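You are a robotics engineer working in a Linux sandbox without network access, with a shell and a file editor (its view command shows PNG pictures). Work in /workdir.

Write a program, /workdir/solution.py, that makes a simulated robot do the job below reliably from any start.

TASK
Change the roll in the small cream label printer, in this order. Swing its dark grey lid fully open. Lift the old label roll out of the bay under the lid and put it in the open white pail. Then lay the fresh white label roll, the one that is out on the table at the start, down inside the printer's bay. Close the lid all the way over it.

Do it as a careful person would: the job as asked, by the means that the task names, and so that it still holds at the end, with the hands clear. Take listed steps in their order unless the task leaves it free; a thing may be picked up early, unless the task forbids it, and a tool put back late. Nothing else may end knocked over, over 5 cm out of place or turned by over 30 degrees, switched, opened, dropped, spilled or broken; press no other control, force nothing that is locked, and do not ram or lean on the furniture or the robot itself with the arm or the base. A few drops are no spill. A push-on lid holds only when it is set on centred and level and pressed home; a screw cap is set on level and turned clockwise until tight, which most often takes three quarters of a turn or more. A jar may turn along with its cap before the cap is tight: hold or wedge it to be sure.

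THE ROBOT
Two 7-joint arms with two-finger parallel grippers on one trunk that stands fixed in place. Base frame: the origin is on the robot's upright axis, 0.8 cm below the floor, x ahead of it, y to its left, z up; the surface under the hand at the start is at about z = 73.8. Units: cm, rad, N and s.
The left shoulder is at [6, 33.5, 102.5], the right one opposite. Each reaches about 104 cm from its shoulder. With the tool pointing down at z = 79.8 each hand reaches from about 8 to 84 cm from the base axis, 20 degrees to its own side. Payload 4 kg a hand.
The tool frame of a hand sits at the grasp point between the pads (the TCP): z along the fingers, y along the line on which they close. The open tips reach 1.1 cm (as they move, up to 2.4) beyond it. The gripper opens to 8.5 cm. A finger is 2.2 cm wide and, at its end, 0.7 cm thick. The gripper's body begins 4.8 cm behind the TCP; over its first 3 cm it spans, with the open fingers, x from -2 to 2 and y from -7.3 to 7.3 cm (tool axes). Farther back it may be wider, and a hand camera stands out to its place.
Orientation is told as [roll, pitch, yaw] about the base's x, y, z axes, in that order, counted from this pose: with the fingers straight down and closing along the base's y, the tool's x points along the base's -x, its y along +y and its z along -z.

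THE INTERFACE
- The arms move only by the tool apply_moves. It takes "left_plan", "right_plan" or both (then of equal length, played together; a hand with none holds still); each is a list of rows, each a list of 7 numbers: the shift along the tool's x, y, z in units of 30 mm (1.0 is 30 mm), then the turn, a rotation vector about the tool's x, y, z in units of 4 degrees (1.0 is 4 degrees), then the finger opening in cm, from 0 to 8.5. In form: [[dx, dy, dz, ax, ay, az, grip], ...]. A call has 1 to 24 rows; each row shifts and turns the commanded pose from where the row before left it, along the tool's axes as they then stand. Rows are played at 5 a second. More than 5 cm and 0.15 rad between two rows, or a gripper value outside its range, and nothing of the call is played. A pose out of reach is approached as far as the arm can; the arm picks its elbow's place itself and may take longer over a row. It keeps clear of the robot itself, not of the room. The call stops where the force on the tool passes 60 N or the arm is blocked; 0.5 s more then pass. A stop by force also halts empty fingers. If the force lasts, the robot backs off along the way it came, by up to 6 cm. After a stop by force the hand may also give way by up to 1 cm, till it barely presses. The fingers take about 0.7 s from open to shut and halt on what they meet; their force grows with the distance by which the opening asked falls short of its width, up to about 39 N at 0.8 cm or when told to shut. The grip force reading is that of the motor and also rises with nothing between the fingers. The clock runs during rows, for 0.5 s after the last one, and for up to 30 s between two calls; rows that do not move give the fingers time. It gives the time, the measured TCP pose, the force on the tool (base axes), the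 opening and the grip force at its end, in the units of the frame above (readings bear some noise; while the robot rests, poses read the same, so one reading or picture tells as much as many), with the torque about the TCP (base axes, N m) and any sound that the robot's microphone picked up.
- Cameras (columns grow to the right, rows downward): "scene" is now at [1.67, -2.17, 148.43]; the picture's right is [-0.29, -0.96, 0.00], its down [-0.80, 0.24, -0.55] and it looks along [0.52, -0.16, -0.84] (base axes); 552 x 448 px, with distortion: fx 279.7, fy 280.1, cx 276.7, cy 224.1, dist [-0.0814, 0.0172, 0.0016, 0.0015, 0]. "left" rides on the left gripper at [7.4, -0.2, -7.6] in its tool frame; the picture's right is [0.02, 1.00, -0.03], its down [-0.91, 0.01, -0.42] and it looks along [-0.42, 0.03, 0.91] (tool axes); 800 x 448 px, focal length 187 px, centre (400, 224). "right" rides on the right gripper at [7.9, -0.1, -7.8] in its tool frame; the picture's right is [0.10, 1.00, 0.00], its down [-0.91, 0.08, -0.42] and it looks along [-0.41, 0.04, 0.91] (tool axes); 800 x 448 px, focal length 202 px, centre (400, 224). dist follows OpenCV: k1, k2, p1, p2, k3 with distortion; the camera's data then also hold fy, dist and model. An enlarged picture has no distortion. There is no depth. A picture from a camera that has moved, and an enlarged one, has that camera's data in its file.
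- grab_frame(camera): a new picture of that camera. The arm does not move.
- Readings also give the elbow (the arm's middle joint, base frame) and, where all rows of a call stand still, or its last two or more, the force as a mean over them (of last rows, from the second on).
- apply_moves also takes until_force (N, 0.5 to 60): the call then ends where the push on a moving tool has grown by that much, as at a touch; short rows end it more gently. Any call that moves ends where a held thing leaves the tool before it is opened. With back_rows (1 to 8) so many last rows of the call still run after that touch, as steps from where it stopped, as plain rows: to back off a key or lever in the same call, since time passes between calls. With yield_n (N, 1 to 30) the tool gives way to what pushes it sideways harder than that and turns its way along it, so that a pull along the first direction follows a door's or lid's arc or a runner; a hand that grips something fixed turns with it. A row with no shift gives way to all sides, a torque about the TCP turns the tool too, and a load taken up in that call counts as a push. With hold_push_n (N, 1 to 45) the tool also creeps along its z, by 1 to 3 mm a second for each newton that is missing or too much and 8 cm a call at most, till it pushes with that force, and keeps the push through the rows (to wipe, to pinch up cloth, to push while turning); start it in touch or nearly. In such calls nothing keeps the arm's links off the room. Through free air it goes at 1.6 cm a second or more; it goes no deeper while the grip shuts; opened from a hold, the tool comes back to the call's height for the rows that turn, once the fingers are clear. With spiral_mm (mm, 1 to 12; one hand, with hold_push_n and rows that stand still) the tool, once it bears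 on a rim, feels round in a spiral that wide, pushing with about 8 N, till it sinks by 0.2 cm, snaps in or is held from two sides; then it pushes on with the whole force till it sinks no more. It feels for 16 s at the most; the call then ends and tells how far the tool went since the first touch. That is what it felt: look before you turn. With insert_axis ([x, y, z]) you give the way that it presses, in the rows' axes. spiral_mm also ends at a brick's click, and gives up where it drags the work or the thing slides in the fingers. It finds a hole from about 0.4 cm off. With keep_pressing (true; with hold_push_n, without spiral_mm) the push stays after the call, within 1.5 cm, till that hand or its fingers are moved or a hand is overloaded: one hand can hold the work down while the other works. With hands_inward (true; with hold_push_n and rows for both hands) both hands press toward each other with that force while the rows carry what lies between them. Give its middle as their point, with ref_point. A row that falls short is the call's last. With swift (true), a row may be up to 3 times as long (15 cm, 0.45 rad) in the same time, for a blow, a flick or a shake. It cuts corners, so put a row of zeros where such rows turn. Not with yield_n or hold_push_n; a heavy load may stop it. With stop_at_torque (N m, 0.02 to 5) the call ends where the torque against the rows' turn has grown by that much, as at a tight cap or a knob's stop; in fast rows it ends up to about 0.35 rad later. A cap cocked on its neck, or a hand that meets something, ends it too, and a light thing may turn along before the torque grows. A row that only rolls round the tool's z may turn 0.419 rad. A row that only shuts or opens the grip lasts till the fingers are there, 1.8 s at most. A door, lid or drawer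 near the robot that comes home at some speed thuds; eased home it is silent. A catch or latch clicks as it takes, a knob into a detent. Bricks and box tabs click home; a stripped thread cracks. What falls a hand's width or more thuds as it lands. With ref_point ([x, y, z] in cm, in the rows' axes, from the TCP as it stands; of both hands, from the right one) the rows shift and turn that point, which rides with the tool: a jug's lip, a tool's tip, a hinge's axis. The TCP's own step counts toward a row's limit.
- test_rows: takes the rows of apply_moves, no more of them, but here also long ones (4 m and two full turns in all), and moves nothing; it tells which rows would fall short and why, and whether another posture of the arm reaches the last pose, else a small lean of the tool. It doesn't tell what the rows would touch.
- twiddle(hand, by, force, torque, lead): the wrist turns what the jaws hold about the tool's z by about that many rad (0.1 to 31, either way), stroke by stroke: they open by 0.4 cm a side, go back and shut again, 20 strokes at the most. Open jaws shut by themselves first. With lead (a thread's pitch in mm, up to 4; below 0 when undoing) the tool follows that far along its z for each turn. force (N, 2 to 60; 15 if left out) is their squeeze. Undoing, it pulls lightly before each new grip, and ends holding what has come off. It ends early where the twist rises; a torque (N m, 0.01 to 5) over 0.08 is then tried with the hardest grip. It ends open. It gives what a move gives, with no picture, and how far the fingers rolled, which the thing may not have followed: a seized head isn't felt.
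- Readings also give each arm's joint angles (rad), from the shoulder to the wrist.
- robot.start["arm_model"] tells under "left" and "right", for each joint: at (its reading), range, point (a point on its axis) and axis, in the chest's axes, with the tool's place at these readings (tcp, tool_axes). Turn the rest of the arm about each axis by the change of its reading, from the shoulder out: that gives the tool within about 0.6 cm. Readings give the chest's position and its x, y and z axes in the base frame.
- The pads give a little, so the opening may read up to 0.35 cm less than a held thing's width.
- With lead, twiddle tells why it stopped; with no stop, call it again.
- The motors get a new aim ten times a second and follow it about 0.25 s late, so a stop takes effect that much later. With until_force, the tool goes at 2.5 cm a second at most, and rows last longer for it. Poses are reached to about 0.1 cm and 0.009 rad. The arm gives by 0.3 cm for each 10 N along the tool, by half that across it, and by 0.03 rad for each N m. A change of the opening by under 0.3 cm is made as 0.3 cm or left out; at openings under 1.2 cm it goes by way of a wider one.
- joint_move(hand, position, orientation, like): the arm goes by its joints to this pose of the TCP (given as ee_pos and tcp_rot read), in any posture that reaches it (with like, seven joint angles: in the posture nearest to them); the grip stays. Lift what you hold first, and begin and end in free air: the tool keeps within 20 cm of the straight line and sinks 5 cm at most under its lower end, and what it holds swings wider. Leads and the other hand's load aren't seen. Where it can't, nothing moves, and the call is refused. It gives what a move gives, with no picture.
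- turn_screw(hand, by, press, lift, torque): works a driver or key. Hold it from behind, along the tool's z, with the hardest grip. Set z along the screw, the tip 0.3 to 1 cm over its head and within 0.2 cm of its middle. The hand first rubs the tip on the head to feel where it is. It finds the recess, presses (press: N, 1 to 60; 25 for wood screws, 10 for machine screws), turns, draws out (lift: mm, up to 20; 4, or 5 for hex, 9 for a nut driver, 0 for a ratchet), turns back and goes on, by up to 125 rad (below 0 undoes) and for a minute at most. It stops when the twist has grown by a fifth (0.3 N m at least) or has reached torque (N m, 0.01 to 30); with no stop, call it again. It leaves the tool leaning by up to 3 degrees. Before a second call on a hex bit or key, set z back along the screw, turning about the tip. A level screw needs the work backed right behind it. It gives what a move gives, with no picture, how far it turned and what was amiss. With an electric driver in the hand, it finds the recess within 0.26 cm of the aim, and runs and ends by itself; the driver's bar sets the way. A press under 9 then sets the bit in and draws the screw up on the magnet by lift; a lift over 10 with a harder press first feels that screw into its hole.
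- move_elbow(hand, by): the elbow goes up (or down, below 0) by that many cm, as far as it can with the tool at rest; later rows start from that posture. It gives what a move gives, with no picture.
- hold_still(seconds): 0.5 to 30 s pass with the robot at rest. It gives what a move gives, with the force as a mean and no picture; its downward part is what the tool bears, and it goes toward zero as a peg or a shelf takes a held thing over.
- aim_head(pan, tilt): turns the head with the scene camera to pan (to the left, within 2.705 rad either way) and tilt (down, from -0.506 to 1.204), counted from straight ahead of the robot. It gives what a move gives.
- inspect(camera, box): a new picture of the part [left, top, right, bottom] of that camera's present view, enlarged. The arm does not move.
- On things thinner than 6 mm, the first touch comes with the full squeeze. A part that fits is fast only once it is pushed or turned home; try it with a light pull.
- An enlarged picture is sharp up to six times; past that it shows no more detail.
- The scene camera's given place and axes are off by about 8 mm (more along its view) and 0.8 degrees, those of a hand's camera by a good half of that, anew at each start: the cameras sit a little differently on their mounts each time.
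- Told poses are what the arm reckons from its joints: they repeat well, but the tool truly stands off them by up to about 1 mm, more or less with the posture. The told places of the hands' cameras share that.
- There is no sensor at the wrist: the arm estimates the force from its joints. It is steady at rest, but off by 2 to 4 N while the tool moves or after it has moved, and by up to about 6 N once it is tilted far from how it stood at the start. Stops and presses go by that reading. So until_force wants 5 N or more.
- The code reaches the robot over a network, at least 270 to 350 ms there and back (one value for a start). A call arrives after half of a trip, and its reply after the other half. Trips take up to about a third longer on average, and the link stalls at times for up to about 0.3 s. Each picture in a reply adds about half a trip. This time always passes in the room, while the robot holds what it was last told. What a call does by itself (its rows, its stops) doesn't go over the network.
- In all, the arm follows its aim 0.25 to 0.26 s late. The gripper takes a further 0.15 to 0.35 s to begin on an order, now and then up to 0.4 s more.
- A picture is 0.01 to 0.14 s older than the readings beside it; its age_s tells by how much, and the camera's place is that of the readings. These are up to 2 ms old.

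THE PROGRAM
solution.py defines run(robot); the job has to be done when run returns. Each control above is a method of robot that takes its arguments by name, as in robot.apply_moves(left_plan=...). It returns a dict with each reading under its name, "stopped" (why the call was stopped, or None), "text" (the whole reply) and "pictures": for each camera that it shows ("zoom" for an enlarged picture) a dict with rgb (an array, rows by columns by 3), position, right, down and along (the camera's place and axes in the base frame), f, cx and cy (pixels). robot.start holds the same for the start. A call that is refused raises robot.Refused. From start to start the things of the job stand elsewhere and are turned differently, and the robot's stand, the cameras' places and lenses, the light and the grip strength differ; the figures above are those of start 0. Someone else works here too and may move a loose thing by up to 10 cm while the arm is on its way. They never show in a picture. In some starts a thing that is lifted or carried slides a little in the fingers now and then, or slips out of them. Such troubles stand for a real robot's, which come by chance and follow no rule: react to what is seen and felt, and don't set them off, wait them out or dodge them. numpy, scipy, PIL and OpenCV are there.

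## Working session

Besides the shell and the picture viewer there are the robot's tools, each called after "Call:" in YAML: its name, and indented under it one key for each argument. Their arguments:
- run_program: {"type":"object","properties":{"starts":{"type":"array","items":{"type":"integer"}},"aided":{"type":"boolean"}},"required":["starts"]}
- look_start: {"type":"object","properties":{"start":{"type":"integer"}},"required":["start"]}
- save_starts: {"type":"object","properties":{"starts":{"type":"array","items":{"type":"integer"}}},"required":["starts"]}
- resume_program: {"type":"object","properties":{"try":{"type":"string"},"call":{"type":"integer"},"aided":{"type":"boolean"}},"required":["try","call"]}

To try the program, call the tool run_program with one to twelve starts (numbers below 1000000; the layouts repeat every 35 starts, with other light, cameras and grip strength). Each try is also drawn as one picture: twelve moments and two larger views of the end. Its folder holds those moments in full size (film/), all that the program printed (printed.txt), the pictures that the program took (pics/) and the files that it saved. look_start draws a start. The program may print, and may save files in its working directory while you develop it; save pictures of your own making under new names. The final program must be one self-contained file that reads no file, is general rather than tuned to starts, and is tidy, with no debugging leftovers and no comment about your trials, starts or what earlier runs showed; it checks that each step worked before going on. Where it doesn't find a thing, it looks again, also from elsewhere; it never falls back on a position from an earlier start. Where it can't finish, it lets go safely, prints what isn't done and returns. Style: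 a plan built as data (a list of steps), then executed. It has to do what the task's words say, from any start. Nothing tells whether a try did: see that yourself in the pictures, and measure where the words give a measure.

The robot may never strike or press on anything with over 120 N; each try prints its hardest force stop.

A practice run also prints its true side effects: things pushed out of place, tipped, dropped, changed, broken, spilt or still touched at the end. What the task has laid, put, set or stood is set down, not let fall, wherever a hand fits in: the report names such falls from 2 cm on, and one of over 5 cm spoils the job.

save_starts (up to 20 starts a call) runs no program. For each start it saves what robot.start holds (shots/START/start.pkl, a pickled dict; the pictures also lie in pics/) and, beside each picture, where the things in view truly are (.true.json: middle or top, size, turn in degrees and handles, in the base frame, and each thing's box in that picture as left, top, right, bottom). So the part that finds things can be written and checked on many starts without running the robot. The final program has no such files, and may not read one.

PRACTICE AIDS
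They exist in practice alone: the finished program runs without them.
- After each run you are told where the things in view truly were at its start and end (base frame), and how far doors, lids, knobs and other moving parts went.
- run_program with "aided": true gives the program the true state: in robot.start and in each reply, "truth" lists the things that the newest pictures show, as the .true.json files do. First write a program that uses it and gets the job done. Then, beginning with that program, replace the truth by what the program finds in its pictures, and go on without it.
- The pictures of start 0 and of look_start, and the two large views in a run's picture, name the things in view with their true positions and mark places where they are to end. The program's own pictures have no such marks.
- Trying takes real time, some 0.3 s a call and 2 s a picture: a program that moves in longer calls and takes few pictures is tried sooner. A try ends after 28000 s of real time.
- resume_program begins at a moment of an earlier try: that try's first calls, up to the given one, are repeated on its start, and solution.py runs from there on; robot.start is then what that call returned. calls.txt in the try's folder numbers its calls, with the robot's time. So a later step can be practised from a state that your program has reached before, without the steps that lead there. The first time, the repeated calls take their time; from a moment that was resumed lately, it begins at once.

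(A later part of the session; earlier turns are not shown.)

```bash
cd /workdir && ls -la . src tmp runs | head -100 && cat src/a_see.py
```

```text
.:
total 76
drwxr-xr-x  8 agent agent 4096 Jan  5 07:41 .
drwxr-xr-x 22 root  root  4096 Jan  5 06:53 ..
-rw-r--r--  1 agent agent 1345 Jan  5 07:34 body.py
-rw-r--r--  1 agent agent 1077 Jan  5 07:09 geo.py
-rw-r--r--  1 agent agent 6726 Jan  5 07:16 geofit.py
-rw-r--r--  1 agent agent 4507 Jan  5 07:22 lib0.py
-rw-r--r--  1 agent agent  242 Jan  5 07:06 mont.py
drwxr-xr-x  2 agent agent 4096 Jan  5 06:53 pics
drwxr-xr-x 16 agent agent 4096 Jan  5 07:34 runs
drwxr-xr-x 37 agent agent 4096 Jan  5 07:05 shots
-rw-r--r--  1 agent agent  534 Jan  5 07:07 show.py
-rw-r--r--  1 agent agent 5852 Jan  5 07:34 solution.py
drwxr-xr-x  2 agent agent 4096 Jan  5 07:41 src
drwxr-xr-x  3 agent agent 4096 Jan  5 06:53 start0
-rw-r--r--  1 agent agent  706 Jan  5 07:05 summ.py
drwxr-xr-x  2 agent agent 4096 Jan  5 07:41 tmp

runs:
total 64
drwxr-xr-x 16 agent agent 4096 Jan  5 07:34 .
drwxr-xr-x  8 agent agent 4096 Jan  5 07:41 ..
drwxr-xr-x  4 agent agent 4096 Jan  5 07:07 003_start0
drwxr-xr-x  4 agent agent 4096 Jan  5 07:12 004_start14
drwxr-xr-x  4 agent agent 4096 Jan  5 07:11 004_start2
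drwxr-xr-x  4 agent agent 4096 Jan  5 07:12 004_start6
drwxr-xr-x  4 agent agent 4096 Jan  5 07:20 005_start14
drwxr-xr-x  4 agent agent 4096 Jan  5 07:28 006_start19
drwxr-xr-x  4 agent agent 4096 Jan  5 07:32 007_start19
drwxr-xr-x  4 agent agent 4096 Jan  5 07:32 007_start25
drwxr-xr-x  4 agent agent 4096 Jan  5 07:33 008_start19
drwxr-xr-x  4 agent agent 4096 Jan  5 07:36 009_start1
drwxr-xr-x  4 agent agent 4096 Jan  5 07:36 009_start12
drwxr-xr-x  4 agent agent 4096 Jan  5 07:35 009_start19
drwxr-xr-x  4 agent agent 4096 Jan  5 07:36 009_start24
drwxr-xr-x  4 agent agent 4096 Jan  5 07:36 009_start34

src:
total 28
drwxr-xr-x 2 agent agent  4096 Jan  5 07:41 .
drwxr-xr-x 8 agent agent  4096 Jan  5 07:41 ..
-rw-r--r-- 1 agent agent 16669 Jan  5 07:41 a_see.py

tmp:
total 1140
drwxr-xr-x 2 agent agent    4096 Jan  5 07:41 .
drwxr-xr-x 8 agent agent    4096 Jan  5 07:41 ..
-rw-r--r-- 1 agent agent     572 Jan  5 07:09 a.py
-rw-r--r-- 1 agent agent 1150661 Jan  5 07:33 m.png
-rw-r--r-- 1 agent agent    1328 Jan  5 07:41 t1.py
"""Change the roll in the label printer.

Things are found by fitting outline models to the pictures. The printer, seen
from several sides, also gives the table's height, the size of the things and
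the errors of the camera mounts. The job itself is the list PLAN at the end.
Lengths are in cm, forces in N and angles in degrees, unless said otherwise.
"""
from collections import namedtuple
from itertools import product

import cv2
import numpy as np
from scipy.ndimage import map_coordinates, maximum_filter
from scipy.optimize import least_squares
from scipy.spatial.transform import Rotation

AHEAD, LEFT, UP = np.eye(3)


class Mishap(Exception):
    """An attempt at a step went wrong; the step may be tried again."""


def turn(axis, angle):
    return Rotation.from_rotvec(axis * np.radians(angle)).as_matrix()


def norm(vectors):
    return np.linalg.norm(vectors, axis=-1)


def bearing(vector):
    return np.degrees(np.arctan2(vector[1], vector[0]))


def wrap(angle, period=360):
    return (angle + period / 2) % period - period / 2


def grid(half, step):
    """Level shifts that cover a square."""
    ticks = np.linspace(-half, half, 2 * round(half / step) + 1)
    return np.array(list(product(ticks, ticks, [0])))


# ------------------------------------------------------------------ shapes

# A convex piece of a thing. edge: "dark" if it is darker than what surrounds
# it, "any" for any contrast, None if its outline isn't used. A hinged piece
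# follows the thing's pitch, a solid one hides what lies behind it, and a flat
# one shows only from the side that it faces.
Part = namedtuple("Part", "points edge hinged solid faces", defaults=(False, False, None))


def block(low, high, corner=0.0, top=0.0):
    """Points on a box whose upright and top edges are rounded."""
    middle, half = np.add(high, low)[:2] / 2, np.subtract(high, low)[:2] / 2
    points = []
    for quarter, signs in enumerate([(1, 1), (-1, 1), (-1, -1), (1, -1)]):
        centre = middle + signs * (half - corner)
        for angle in np.radians(90 * quarter + np.linspace(0, 90, 5)):
            out = np.array([np.cos(angle), np.sin(angle)])
            points.append([*(centre + corner * out), low[2]])
            for rise in np.radians([0, 30, 60, 90]):
                points.append([*(centre + (corner - top + top * np.cos(rise)) * out),
                               high[2] - top + top * np.sin(rise)])
    return np.array(points)


def ring(radius, height):
    angles = np.linspace(0, 2 * np.pi, 48, endpoint=False)
    return np.c_[radius * np.cos(angles), radius * np.sin(angles), np.full(48, height)]


# Proportions at scale 1. The printer's origin is the middle of its hinge, with
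# x toward its back. A roll's origin is its middle, the pail's is its foot.
HINGE_HEIGHT, DECK, LID_FRONT, LID_TOP = 8.25, -0.2, -11.31, 2.5
TAB_WIDTH, TAB_HEIGHT, LID_OPEN = 4.0, 2.03, 105
SWITCH, KEY = np.array([-14.63, 2.79, 0.13]), np.array([-14.7, -2.79, 0.15])
CRADLE = np.array([-6.41, 0, -3.33])
ROLL_RADIUS, ROLL_WIDTH, CORE_RADIUS = 3.58, 6.17, 1.41
PAIL_RADIUS, PAIL_HEIGHT, PAIL_FLOOR = 8.05, 13.5, 0.7

PRINTER = {
    "lid": Part(block([LID_FRONT, -5.69, 0.15], [-0.09, 5.69, LID_TOP], 1.27, 0.5), "dark", True, True),
    "tab": Part(block([-12.55, -1.9, 1.78], [-11.2, 1.9, 2.27], 0.15, 0.1), "any", True, True),
    "switch": Part(block([-1.09, -0.68, -0.34], [1.09, 0.68, 0.34], 0.25, 0.2) @ turn(LEFT, -12) + SWITCH, "dark"),
    "key": Part(block([-0.77, -1.07, -0.31], [0.77, 1.07, 0.31], 0.3, 0.25) + KEY, "dark"),
    "lamp": Part(block([-14.07, -0.24, -0.18], [-13.59, 0.24, -0.13]), "dark"),
    "slot": Part(block([-17.85, -3.48, -4.3], [-17.82, 3.48, -3.9]), "dark", faces=-AHEAD),
    "tray": Part(block([-22.08, -1.98, -5.18], [-17.82, 1.98, -4.94]), "dark"),
    "front": Part(block([-17.8, -5.7, -8], [-11, 5.7, DECK - 0.1]), None, solid=True),
    "back wall": Part(block([-1, -5.7, -8], [-0.4, 5.7, DECK]), None, solid=True),
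    "left wall": Part(block([-11, 5, -8], [-1, 5.7, DECK]), None, solid=True),
    "right wall": Part(block([-11, -5.7, -8], [-1, -5, DECK]), None, solid=True),
}
ROLL = {
    "paper": Part(np.vstack([ring(ROLL_RADIUS, ROLL_WIDTH / 2), ring(ROLL_RADIUS, -ROLL_WIDTH / 2)]), "any", True),
    **{(name, side): Part(ring(radius, side * ROLL_WIDTH / 2), edge, True, faces=side * UP)
       for name, radius, edge in [("face", ROLL_RADIUS, "any"), ("core", CORE_RADIUS, "dark")]
       for side in (1, -1)},
}
PAIL = {
    "wall": Part(np.vstack([ring(PAIL_RADIUS, PAIL_HEIGHT), ring(PAIL_RADIUS - 0.1, 0.2)]), "any"),
    "rim": Part(ring(PAIL_RADIUS - 0.05, PAIL_HEIGHT), "any"),
}


class Box(namedtuple("Box", "origin axes low high")):
    """A box that reaches from low to high along its own axes."""

    def hides(self, points, eye):
        start = (points - self.origin) @ self.axes
        way = (eye - points) @ self.axes + 1e-9
        cuts = (self.low - start) / way, (self.high - start) / way
        enter, leave = np.minimum(*cuts).max(1), np.maximum(*cuts).min(1)
        return (enter < leave) & (leave > 0) & (enter < 1)

    def distance(self, points):
        local = (points - self.origin) @ self.axes
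        return norm(local - np.clip(local, self.low, self.high))


class Thing(namedtuple("Thing", "parts place yaw scale pitch", defaults=(0.0,))):
    """A shape in the room. pitch is the lid's opening, or 90 for a lying roll."""

    def axes(self, hinged=False):
        return turn(UP, self.yaw) @ turn(LEFT, self.pitch * hinged)

    def at(self, local, hinged=False):
        return self.place + self.scale * np.asarray(local) @ self.axes(hinged).T

    def local(self, point):
        return (point - self.place) @ self.axes() / self.scale

    def changed(self, by):
        """The thing with its x, y, z, yaw, scale and pitch changed by so much."""
        return Thing(self.parts, self.place + by[:3], self.yaw + by[3], self.scale + by[4], self.pitch + by[5])

    def boxes(self):
        return {name: Box(self.place, self.axes(part.hinged),
                          self.scale * part.points.min(0), self.scale * part.points.max(0))
                for name, part in self.parts.items() if part.solid}


# ------------------------------------------------------------------ pictures

class Outline(namedtuple("Outline", "local hinged dark normals")):
    """Points on a thing's visible edges, with their outward normals in the picture."""

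    def points(self, thing):
        return np.where(self.hinged[:, None], thing.at(self.local, True), thing.at(self.local))


class View:
    """A picture, its camera, and the boxes that may stand in the way of things."""

    def __init__(self, picture, camera, mount_errors, screens=()):
        self.camera, self.mount_errors, self.screens = camera, mount_errors, list(screens)
        self.position = np.array(picture["position"])
        self.axes = np.column_stack([picture[name] for name in ("right", "down", "along")])
        self.focal = np.array([picture["f"], picture.get("fy", picture["f"])], np.float32)
        self.centre = np.array([picture["cx"], picture["cy"]], np.float32)
        self.rgb = np.asarray(picture["rgb"], np.uint8)
        self.size = np.array(self.rgb.shape[1::-1])
        if picture.get("dist") is not None:
            lens = np.vstack([np.c_[np.diag(self.focal), self.centre], UP])
            self.rgb = cv2.undistort(self.rgb, lens, np.array(picture["dist"], float))
        shade = (self.rgb.min(2) + self.rgb.mean(2)).astype(np.float32) / 2
        down, right = np.gradient(cv2.GaussianBlur(shade, (0, 0), 1.0))
        self.slope = right + 1j * down
        self.grain = max(0.35, 1.8 * float(np.median(abs(self.slope))))
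        self.edges = self.slope / np.hypot(abs(self.slope), self.grain)

    def frame(self, error=None):
        """The camera's true place and axes, given the error of its mount."""
        error = self.mount_errors[self.camera] if error is None else error
        return self.position + self.axes @ error[:3], self.axes @ turn(error[3:], 1)

    def project(self, points, error=None):
        eye, axes = self.frame(error)
        seen = (points - eye) @ axes
        return seen[..., :2] / np.maximum(seen[..., 2:], 1) * self.focal + self.centre

    def point_at(self, pixel, height):
        eye, axes = self.frame()
        ray = axes @ np.append((pixel - self.centre) / self.focal, 1)
        return eye + ray * (height - eye[2]) / ray[2]

    def pixels_per_cm(self, point):
        return self.focal[0] / max((point - self.position) @ self.axes[:, 2], 5)

    def holds(self, pixels):
        return ((pixels > 3) & (pixels < self.size - 4)).all(-1)

    def outline(self, thing, spacing=0.25):
        eye, solids, pieces = self.frame()[0], thing.boxes(), []
        for name, part in thing.parts.items():
            points = thing.at(part.points, part.hinged)
            sight = eye - points.mean(0)
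            averted = part.faces is not None and thing.axes(part.hinged) @ part.faces @ sight < 0.15 * norm(sight)
            if part.edge is None or averted:
                continue
            pixels = self.project(points)
            hull = cv2.convexHull(pixels.astype(np.float32), returnPoints=False)[:, 0]
            hull = np.append(hull, hull[0])
            run = np.append(0, np.cumsum(norm(np.diff(points[hull], axis=0))))
            marks = np.arange(spacing / 2, run[-1], spacing)
            local = np.column_stack([np.interp(marks, run, column) for column in part.points[hull].T])
            sides = (np.diff(pixels[hull], axis=0) @ [1, 1j])[np.searchsorted(run, marks) - 1]
            points = thing.at(local, part.hinged)
            shown = self.holds(self.project(points))
            for box in self.screens + [box for other, box in solids.items() if other != name]:
                shown &= ~box.hides(points, eye)
            count = shown.sum()
            pieces.append((local[shown], np.full(count, part.hinged), np.full(count, part.edge == "dark"),
                           -1j * np.exp(1j * np.angle(sides[shown]))))
        return Outline(*map(np.concatenate, zip(*pieces)))

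    def supports(self, thing, shifts, slop, spacing=0.25):
        """For each shift of the thing: the share of its outline that has an edge within slop."""
        outline = self.outline(thing, spacing)
        if len(outline.local) * spacing < 12:
            return np.zeros(len(shifts))
        eye, axes = self.frame()
        seen = np.float32((outline.points(thing) - eye) @ axes).T[:, None] + np.float32(shifts @ axes).T[..., None]
        columns, rows = seen[:2] / np.maximum(seen[2], 1) * self.focal[:, None, None] + self.centre[:, None, None]
        normals, best = np.complex64(outline.normals), 0
        spread = max(slop * self.pixels_per_cm(thing.place) - 0.8, 0)
        for offset in np.linspace(-spread, spread, int(spread + 1.7)).tolist():
            edge = self.edges[np.clip(rows + offset * normals.imag + 0.5, 0, self.size[1] - 1).astype(np.int32),
                              np.clip(columns + offset * normals.real + 0.5, 0, self.size[0] - 1).astype(np.int32)]
            agreement = (edge * normals.conj()).real
            best = np.maximum(best, np.where(outline.dark, agreement, abs(agreement)))
        return np.square(np.square(best)).mean(1)

    def support(self, thing):
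        return self.supports(thing, np.zeros((1, 3)), 0.12)[0]

    def best_match(self, guesses, half, step):
        """The best support among the guesses and their level shifts, and the thing so placed."""
        shifts, found = grid(half, step), []
        for guess in guesses:
            supports = self.supports(guess, shifts, 0.6 * step, spacing=1.5 * step)
            found.append((supports.max(), guess._replace(place=guess.place + shifts[supports.argmax()])))
        return max(found, key=lambda pair: pair[0])

    def nearest_edges(self, thing, reach, shift):
        """The outline, the edge pixel within reach of each of its points, and its weight."""
        outline = self.outline(thing)
        span = max(2.5, reach * self.pixels_per_cm(thing.place))
        offsets = np.arange(-span, span, 0.25)
        normals = outline.normals[:, None]
        probes = ((self.project(outline.points(thing)) + shift) @ [1, 1j])[:, None] + offsets * normals
        slope = (map_coordinates(self.slope, [probes.imag, probes.real], order=2, prefilter=False) * normals.conj()).real
        slope = np.where(outline.dark[:, None], np.maximum(slope, 0), abs(slope))
        chosen = np.arange(len(slope)), (slope * np.exp(-0.5 * (offsets / span) ** 2)).argmax(1)
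        return outline, probes[chosen], slope[chosen] / np.hypot(slope[chosen], 2 * self.grain)

    def colour_spots(self, channel, radius):
        """Round spots in which one colour channel stands out: (strength, pixel) of each."""
        logs = np.log(cv2.GaussianBlur(self.rgb.astype(np.float32), (0, 0), 0.7) + 12)
        logs -= np.median(logs[logs.sum(2) >= np.median(logs.sum(2))], axis=0)
        excess = np.maximum(logs[..., channel] - np.delete(logs, channel, 2).max(2), 0)
        spots = cv2.GaussianBlur(excess, (0, 0), 0.6 * radius) - cv2.GaussianBlur(excess, (0, 0), 1.8 * radius)
        rows, columns = np.nonzero((spots == maximum_filter(spots, int(2 * radius) + 3)) & (spots > 0.03))
        return [(spots[row, column], np.array([column, row])) for row, column in zip(rows, columns)]

    def key_pairs(self, near):
        """Pixels of red and green spots that are spaced like the switch and the key, best first."""
        radius, pairs = 0.9 * self.pixels_per_cm(near), []
        for (redness, red), (greenness, green) in product(self.colour_spots(0, radius), self.colour_spots(1, radius)):
            if norm(red - green) < 15 * radius:
                gap = norm(self.point_at(red, near[2]) - self.point_at(green, near[2]))
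                if 0.7 < gap / norm(SWITCH - KEY) < 1.4:
                    pairs.append((redness * greenness, np.array([red, green])))
        return [pair for _, pair in sorted(pairs, key=lambda entry: -entry[0])]


MOUNT_SLACK = {"scene": [0.7, 0.7, 1.2, 0.8, 0.8, 0.8],
               "left": [0.4, 0.4, 0.7, 0.45, 0.45, 0.45],
               "right": [0.4, 0.4, 0.7, 0.45, 0.45, 0.45]}
POSE_SLACK = 0.04


def fit(thing, views, slack, reaches=(0.5, 0.3, 0.15, 0.1), shifts=None, calibrate=False):
    """Draw a thing's outline onto the edges in the views.

    slack tells how far its x, y, z, yaw, scale and pitch may be off, and shifts
    how far it seems off in each view, in pixels. With calibrate, the errors of
    the camera mounts are fitted along with it.
    """
    errors = views[0].mount_errors
    values = np.zeros(6 + (18 + 3 * len(views)) * calibrate)

    def mounts(values):
        return {camera: part * MOUNT_SLACK[camera] for camera, part in zip(MOUNT_SLACK, values[6:24].reshape(-1, 6))}

    def misfits(values, matches, reach):
        moved, found = thing.changed(values[:6] * slack), [values]
        for index, (view, (outline, pixels, weights)) in enumerate(zip(views, matches)):
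            error = None
            if calibrate:
                error = mounts(values)[view.camera]
                error[:3] += POSE_SLACK * values[24:].reshape(-1, 3)[index]
            gaps = ((view.project(outline.points(moved), error) @ [1, 1j] - pixels) * outline.normals.conj()).real
            gaps /= view.pixels_per_cm(thing.place) * 0.4 * reach
            found.append(weights * np.sign(gaps) * np.sqrt(np.log1p(gaps ** 2)) * 5 * reach)
        return np.concatenate(found)

    for reach in reaches:
        moved = thing.changed(values[:6] * slack)
        matches = [view.nearest_edges(moved, reach, shift) for view, shift in zip(views, shifts or [0] * len(views))]
        values, shifts = least_squares(misfits, values, args=(matches, reach), max_nfev=12).x, None
        errors.update(mounts(values))
    return thing.changed(values[:6] * slack)


def with_lid_seen(printer, view):
    """The printer with the lid angle that suits the view best."""
    guesses = [printer._replace(pitch=angle) for angle in np.arange(0, LID_OPEN + 1, 2.5)]
    return view.best_match(guesses, 0, 0.4)[1]


def printer_at_keys(view, pair, scale):
    """A printer of this scale whose switch and key show at this pair of pixels."""
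    eye = view.frame()[0]
    switch, key = (view.point_at(pixel, eye[2] - 1) - eye for pixel in pair)
    middle = eye + (switch + key) / 2 * scale * norm(SWITCH - KEY) / norm(switch - key)
    printer = Thing(PRINTER, middle, wrap(bearing(switch - key) - bearing(SWITCH - KEY)), scale)
    return printer._replace(place=printer.at(-(SWITCH + KEY) / 2))
```

```bash
cd /workdir && cat lib0.py && cat body.py && cat summ.py show.py tmp/t1.py
```

```text
import numpy as np, pickle, cv2
from scipy.spatial.transform import Rotation as Rot
DOWN=np.diag([-1.,1.,-1.])
def unit(v):
    v=np.asarray(v,float); return v/np.linalg.norm(v)
def frame(z,x):
    z=unit(z); x=unit(np.asarray(x,float)-z*np.dot(x,z)); return np.column_stack([x,np.cross(z,x),z])
def rpy(R): return Rot.from_matrix(R@DOWN).as_euler('xyz').tolist()
def rotm(a): return Rot.from_euler('xyz',a).as_matrix()@DOWN
def turn(ax,deg): return Rot.from_rotvec(unit(ax)*np.radians(deg)).as_matrix()
class Bot:
    def __init__(s,robot):
        s.r=robot; s.last=robot.start; s.grip={h:min(8.5,robot.start[h+'_grip_width']) for h in('left','right')}; s.n=0; s.log=[]
    def pose(s,h): return np.array(s.last[h+'_ee_pos']),rotm(s.last[h+'_tcp_rot'])
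    def rows(s,h,poses,step=2.5,ang=0.1,grip=None):
        p,R=s.pose(h); rows=[]
        if grip is not None: s.grip[h]=grip
        for q,Q in poses:
            q=np.array(q,float); rv=Rot.from_matrix(R.T@Q).as_rotvec()
            n=max(1,int(np.ceil(max(np.linalg.norm(q-p)/step,np.linalg.norm(rv)/ang))))
            for i in range(n):
                rows.append([*(R.T@(q-p)/n/3),*(np.degrees(rv)/n/4),s.grip[h]])
                R=R@Rot.from_rotvec(rv/n).as_matrix()
            p=q
        return [[float(x) for x in r] for r in rows]
    def path(s,h,poses,step=2.5,ang=0.1,grip=None,**kw):
        rows=s.rows(h,poses,step,ang,grip)
        for i in range(0,len(rows),24):
            s.last=s.r.apply_moves(**{h+'_plan':rows[i:i+24]},**kw)
            s.say(h)
            if s.last['stopped']: break
        return s.last
    def go(s,h,p,R=None,**kw):
        return s.path(h,[(p,s.pose(h)[1] if R is None else R)],**kw)
    def setgrip(s,h,g):
        s.grip[h]=g
        s.last=s.r.apply_moves(**{h+'_plan':[[0,0,0,0,0,0,g]]}); s.say(h)
    def jm(s,h,p,R,**kw):
        try:
            s.last=s.r.joint_move(hand=h,position=[float(x) for x in p],orientation=rpy(R),**kw); s.say(h)
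        except s.r.Refused as e: print('refused',e)
    def say(s,h):
        L=s.last; print(round(L['t'],1),h,L[h+'_ee_pos'],L[h+'_tcp_rot'],'F',L[h+'_ft_force'],'w',L[h+'_grip_width'],L[h+'_grip_force'],'q',L[h+'_joint angles'],L['stopped'],L.get('sound',''))
    def snap(s,cam,name,box=None):
        r=s.r.inspect(camera=cam,box=[int(b) for b in box]) if box is not None else s.r.grab_frame(camera=cam)
        p=r['pictures']['zoom' if box is not None else cam]
        pickle.dump(dict(p,truth=r.get('truth')),open(name+'.pkl','wb')); return p
def project(p,X):
    d=np.asarray(X,float)-p['position']; z=d@p['along']; x=d@p['right']/z; y=d@p['down']/z
    if 'dist' in p:
        k1,k2,p1,p2,k3=p['dist']; r=x*x+y*y; g=1+k1*r+k2*r*r+k3*r**3
        x,y=x*g+2*p1*x*y+p2*(r+2*x*x),y*g+p1*(r+2*y*y)+2*p2*x*y
    return np.stack([p['cx']+p['f']*x,p['cy']+p.get('fy',p['f'])*y],-1)
def zoom(b,cam,name,X,rad,p=None):
    p=p or b.snap(cam,name+'_full'); u=project(p,X); r=rad*p['f']/((np.array(X)-p['position'])@p['along'])
    H,W=p['rgb'].shape[:2]
    return b.snap(cam,name,[max(0,u[0]-r),max(0,u[1]-r),min(W,u[0]+r),min(H,u[1]+r)])
def world(T):
    lid=[t for t in T if t['name']=='printer lid'][0]; pail=[t for t in T if t['name']=='small pail'][0]
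    s=(pail['size'][0]+pail['size'][2])/(16.2+13.54); v=unit(lid['axis']); u=np.cross(v,[0,0,1])
    M=np.column_stack([u,v,[0,0,1]]); O=np.array(lid['pivot'])-[0,0,8.25*s]
    return O,M,s,lid['now']
def tilted(M,th,yaw=0,roll=0):
    t=np.radians(th); return turn([0,0,1],yaw)@M@frame([np.sin(t),0,-np.cos(t)],[np.cos(t),0,np.sin(t)])@turn([0,0,1],roll)
def viewpos(X,R,d):
    a=np.radians(12); return np.array(X)-R@(np.array([7.6,0,-7.7])+d*np.array([-np.sin(a),0,np.cos(a)]))
SH={'left':np.array([6,33.5,102.5]),'right':np.array([6,-33.5,102.5])}
def reach(w): return 1.1+np.sqrt(5.749**2-(3.7-(8.54-w)/2)**2)-4.4
def like(h,p,R):
    w=np.array(p)-31*R[:,2]-SH[h]; az=np.arctan2(w[1],w[0]); yaw=np.arctan2(R[0,1],-R[1,1]); sg=-1 if h=='left' else 1
    return [float(x) for x in(sg*az,0.55,0,1.4,0,0.9,sg*(yaw-az))]
def fly(b,h,p,R): b.jm(h,p,R,like=like(h,p,R))
def lean(h,X,M,lo):
    for th in range(lo,70):
        if np.linalg.norm(X-33*tilted(M,th)[:,2]-SH[h])<70: break
    return th
def say2(s,h):
    L=s.last; print(round(L['t']),h[0],np.round(L[h+'_ee_pos'],1),'F',L[h+'_ft_force'],'w',L[h+'_grip_width'],L[h+'_grip_force'],'q',np.round(L[h+'_joint angles'],1),*[l[:90] for l in L['text'].split('\n') if not l.startswith(('t:','left','right','chest','head'))])
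Bot.say=say2
def run(robot):
    b=Bot(robot); T0=robot.start['truth']
    O,M,s,a=world(T0); P=lambda *x:O+s*M@np.array(x,float)
    I=np.eye(3); UP=I[2]; Bot.say=lambda s,h:None
    fly(b,'left',[52,52,115.],tilted(I,10)); h='right'
    def state(n):
        L=b.last; T=robot.grab_frame(camera=h)['truth']
        print(n,round(L[h+'_ee_pos'][2],2),L[h+'_ft_force'],bool(L['stopped']),[(np.round(t['pivot']-P(0,0,8.25),1).tolist(),t['now']) for t in T if t['name']=='printer lid'],[round(t['centre'][2]-P(0,0,8.35)[2],1).item() for t in T if t['name']=='print key'],*[l[:70] for l in L['text'].split('\n') if not l.startswith(('t:','left','right','chest','head','stopped'))])
    def pinch(al,th,side,off=0):
        R=tilted(M,th); L=M@turn([0,1,0],al)
        X=P(0,0,8.25)+L@np.array([-11.3*s-0.75-off,0,2.03*s])
        return X-R@np.array([side*0.7,0,reach(3.8*s)-0.4]),R
    R=tilted(M,20); p=P(-9.5,0,11)-R[:,2]*2.4+.38*UP; fly(b,h,p+12*UP,R); b.go(h,p+4.5*UP,R,grip=0); print('press',round(p[2],2),s)
    for f in (10,16,24):
        b.go(h,p-UP*1.2,R,until_force=f,step=.25); state(f)
    b.go(h,p+5*UP,R); state('up')
    p,R=pinch(0,30,1); b.go(h,p+[0,0,4]-1.5*M[:,0],R,grip=4*s+1.2); b.go(h,p,R,step=.5); b.setgrip(h,4*s-.8); state('pinch')
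    for al in (2,4,8,16):
        b.go(h,*pinch(al,30,1),step=.2); state(al)
    b.setgrip(h,4*s+1.2)
import json,glob,pickle,numpy as np,sys
def truth(s):
    out={}
    for c in ['scene','left','right']:
        for t in json.load(open(f'shots/{s}/pics/000_{c}.true.json'))['things']:
            n=t['name']
            if n=='label roll':
                n='roll%.0f'%t['centre'][0]
            out.setdefault(n,t)
    return out
if __name__=='__main__':
  for s in range(35):
    T=truth(s); d=pickle.load(open(f'shots/{s}/start.pkl','rb'))
    print(s,d['left_ee_pos'],d['right_ee_pos'],d['chest position'],d['head pan, tilt'], d['pictures']['scene']['position'],d['pictures']['scene']['f'])
    for n,t in T.items():
        print('   ',n,{k:v for k,v in t.items() if k not in('name','box','moves')})
import sys,pickle,cv2,numpy as np
def tile(ims,cols):
    h=max(i.shape[0] for i in ims); w=max(i.shape[1] for i in ims)
    ims=[np.pad(i,((0,h-i.shape[0]),(0,w-i.shape[1]),(0,0))) for i in ims]
    while len(ims)%cols: ims.append(np.zeros_like(ims[0]))
    return np.vstack([np.hstack(ims[i:i+cols]) for i in range(0,len(ims),cols)])
if __name__=='__main__':
    d=sys.argv[1]; cols=int(sys.argv[2])
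    ims=[pickle.load(open(f'{d}/{n}.pkl','rb'))['rgb'] for n in sys.argv[3:]]
    cv2.imwrite('tmp/m.png',tile(ims,cols)[...,::-1])
import sys,pickle,time; sys.path[:0]=['.','src']
from a_see import *
from summ import truth
from lib0 import world
np.set_printoptions(precision=2,suppress=True,linewidth=200)
for st in range(35):
    d=pickle.load(open(f'shots/{st}/start.pkl','rb')); T=truth(st); O,M,s,a=world(list(T.values()))
    E={c:np.zeros(6) for c in MOUNT_SLACK}; v=View(d['pictures']['scene'],'scene',E)
    prs=v.key_pairs(np.array([65,0,84.])); out=[len(prs)]
    tp=Thing(PRINTER,O+UP*8.25*s,bearing(M[:,0]),s,a)
    out.append(norm(prs[0]-v.project(tp.at([SWITCH,KEY]))).round(0) if prs else None)
    t0=time.time()
    for parts,z,poses,tr in((PAIL,0,[(0,0)],np.array(T['small pail']['centre'])),(ROLL,3.08*s,[(0,0)]+[(y,90) for y in range(0,180,15)]*(st%5==0),np.array([t for t in T.values() if t['name']=='label roll' and t['tilt']<9][0]['centre']))):
        F=[]
        for x,y in product(range(20,91,10),range(-70,71,10)):
            p=np.array([x,y,O[2]+z])
            if v.holds(v.project(p)): F.append(v.best_match([Thing(parts,p,yw,s,pt) for yw,pt in poses],5,.5))
        F.sort(key=lambda f:-f[0]); good=[f[0] for f in F if norm((f[1].place-tr)[:2])<4]; bad=[f[0] for f in F if norm((f[1].place-tr)[:2])>=4]
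        out.append(np.array([good[0] if good else 0,bad[0]]))
    print(st,*out,round(v.grain,2),round(time.time()-t0,1))
```

View /workdir/start0/pics/000_scene.png

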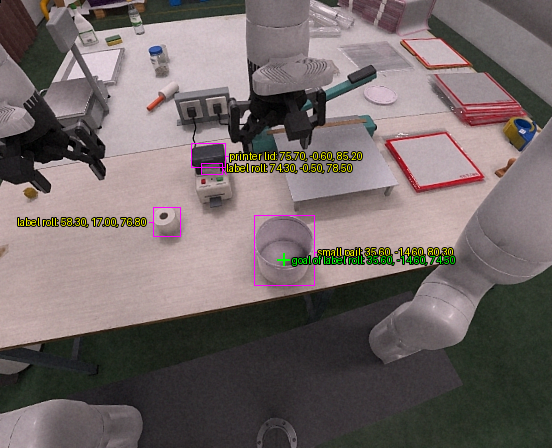

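```bash
cd /workdir && python3 show.py runs/004_start2 3 s0 left0 left1 left2 left3 right0 right1 right2 right3 && ls runs/006_start19 runs/006_start19/film && cat runs/009_start24/printed.txt && python3 -c "
import json;print(json.dumps(json.load(open('shots/0/pics/000_scene.true.json')),indent=0)[:200].replace('\n',' '))
for t in json.load(open('shots/0/pics/000_scene.true.json'))['things']: print(t)"
```

```text
runs/006_start19:
calls.txt
end.pkl
end_s.pkl
end_s_full.pkl
film
film.png
inpail.pkl
inpail_s.pkl
inpail_s_full.pkl
laid0.pkl
laid1.pkl
lie.pkl
lie_full.pkl
open.pkl
open_full.pkl
overbay.pkl
overpail.pkl
overpail_s.pkl
overpail_s_full.pkl
pail.pkl
pail_full.pkl
pail_s.pkl
pail_s_full.pkl
pics
printed.txt
s0.pkl
solution.py
stand.pkl
stand2.pkl
stand2_full.pkl
stand_full.pkl

runs/006_start19/film:
00_0s.png
01_16s.png
02_36s.png
03_56s.png
04_72s.png
05_81s.png
06_90s.png
07_114s.png
08_126s.png
09_151s.png
10_184s.png
11_191s.png
press 84.78 0.9616677874915939
10 85.03 [-1.1, -0.3, 2.5] True [([0.0, 0.0, 0.0], 2.4)] [0.0]
16 85.02 [-1.7, -0.6, 3.9] True [([0.0, 0.0, 0.0], 2.4)] [0.0]
24 84.59 [-10.1, -4.9, 17.4] False [([0.0, 0.0, 0.0], 0.0)] [0.0] heard: click
up 88.6 [-1.7, -0.5, -1.3] False [([0.0, 0.0, 0.0], -0.0)] [0.0]
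pinch 82.7 [-1.2, -4.4, 1.2] False [([0.0, 0.0, 0.0], 0.0)] [0.0]
2 82.72 [0.6, -0.5, -8.7] False [([0.0, 0.0, 0.0], 0.1)] [0.0]
4 83.23 [-0.7, 0.3, -15.4] False [([0.2, 0.1, 0.3], 0.1)] [0.5]
8 85.05 [-1.4, -0.2, -14.1] False [([0.5, 0.1, 2.6], 0.1)] [2.3]
16 85.87 [-1.6, 0.6, -14.6] False [([1.0, 0.0, 3.2], 0.1)] [3.1]
{ "time_s": 0.0, "things": [ { "name": "printer lid", "centre": [ 75.7, -0.6, 85.2 ], "handles": [ [ 69.9, -0.1, 87.3 ] ], "moves": "turns", "axis": [ 0.09, 1.0, 0.0 ], "pivot": [ 80.5, -1.1, 81.7 ], 
{'name': 'printer lid', 'centre': [75.7, -0.6, 85.2], 'handles': [[69.9, -0.1, 87.3]], 'moves': 'turns', 'axis': [0.09, 1.0, 0.0], 'pivot': [80.5, -1.1, 81.7], 'now': 18.2, 'shut_open': [0.0, 105.0], 'box': [191, 143, 225, 167]}
{'name': 'label roll', 'centre': [74.3, -0.5, 78.5], 'size': [6.9, 6.9, 6.0], 'yaw': -5.0, 'tilt': 90, 'foot_top_z': [74.6, 82.5], 'box': [201, 163, 222, 174]}
{'name': 'small pail', 'centre': [35.6, -14.6, 80.3], 'size': [15.7, 15.7, 13.1], 'yaw': -61.0, 'tilt': 0, 'foot_top_z': [73.8, 86.9], 'box': [254, 215, 314, 285]}
{'name': 'label roll', 'centre': [58.3, 17.0, 76.8], 'size': [6.9, 6.9, 6.0], 'yaw': -130.0, 'tilt': 0, 'foot_top_z': [73.8, 79.7], 'box': [153, 207, 180, 236]}
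```

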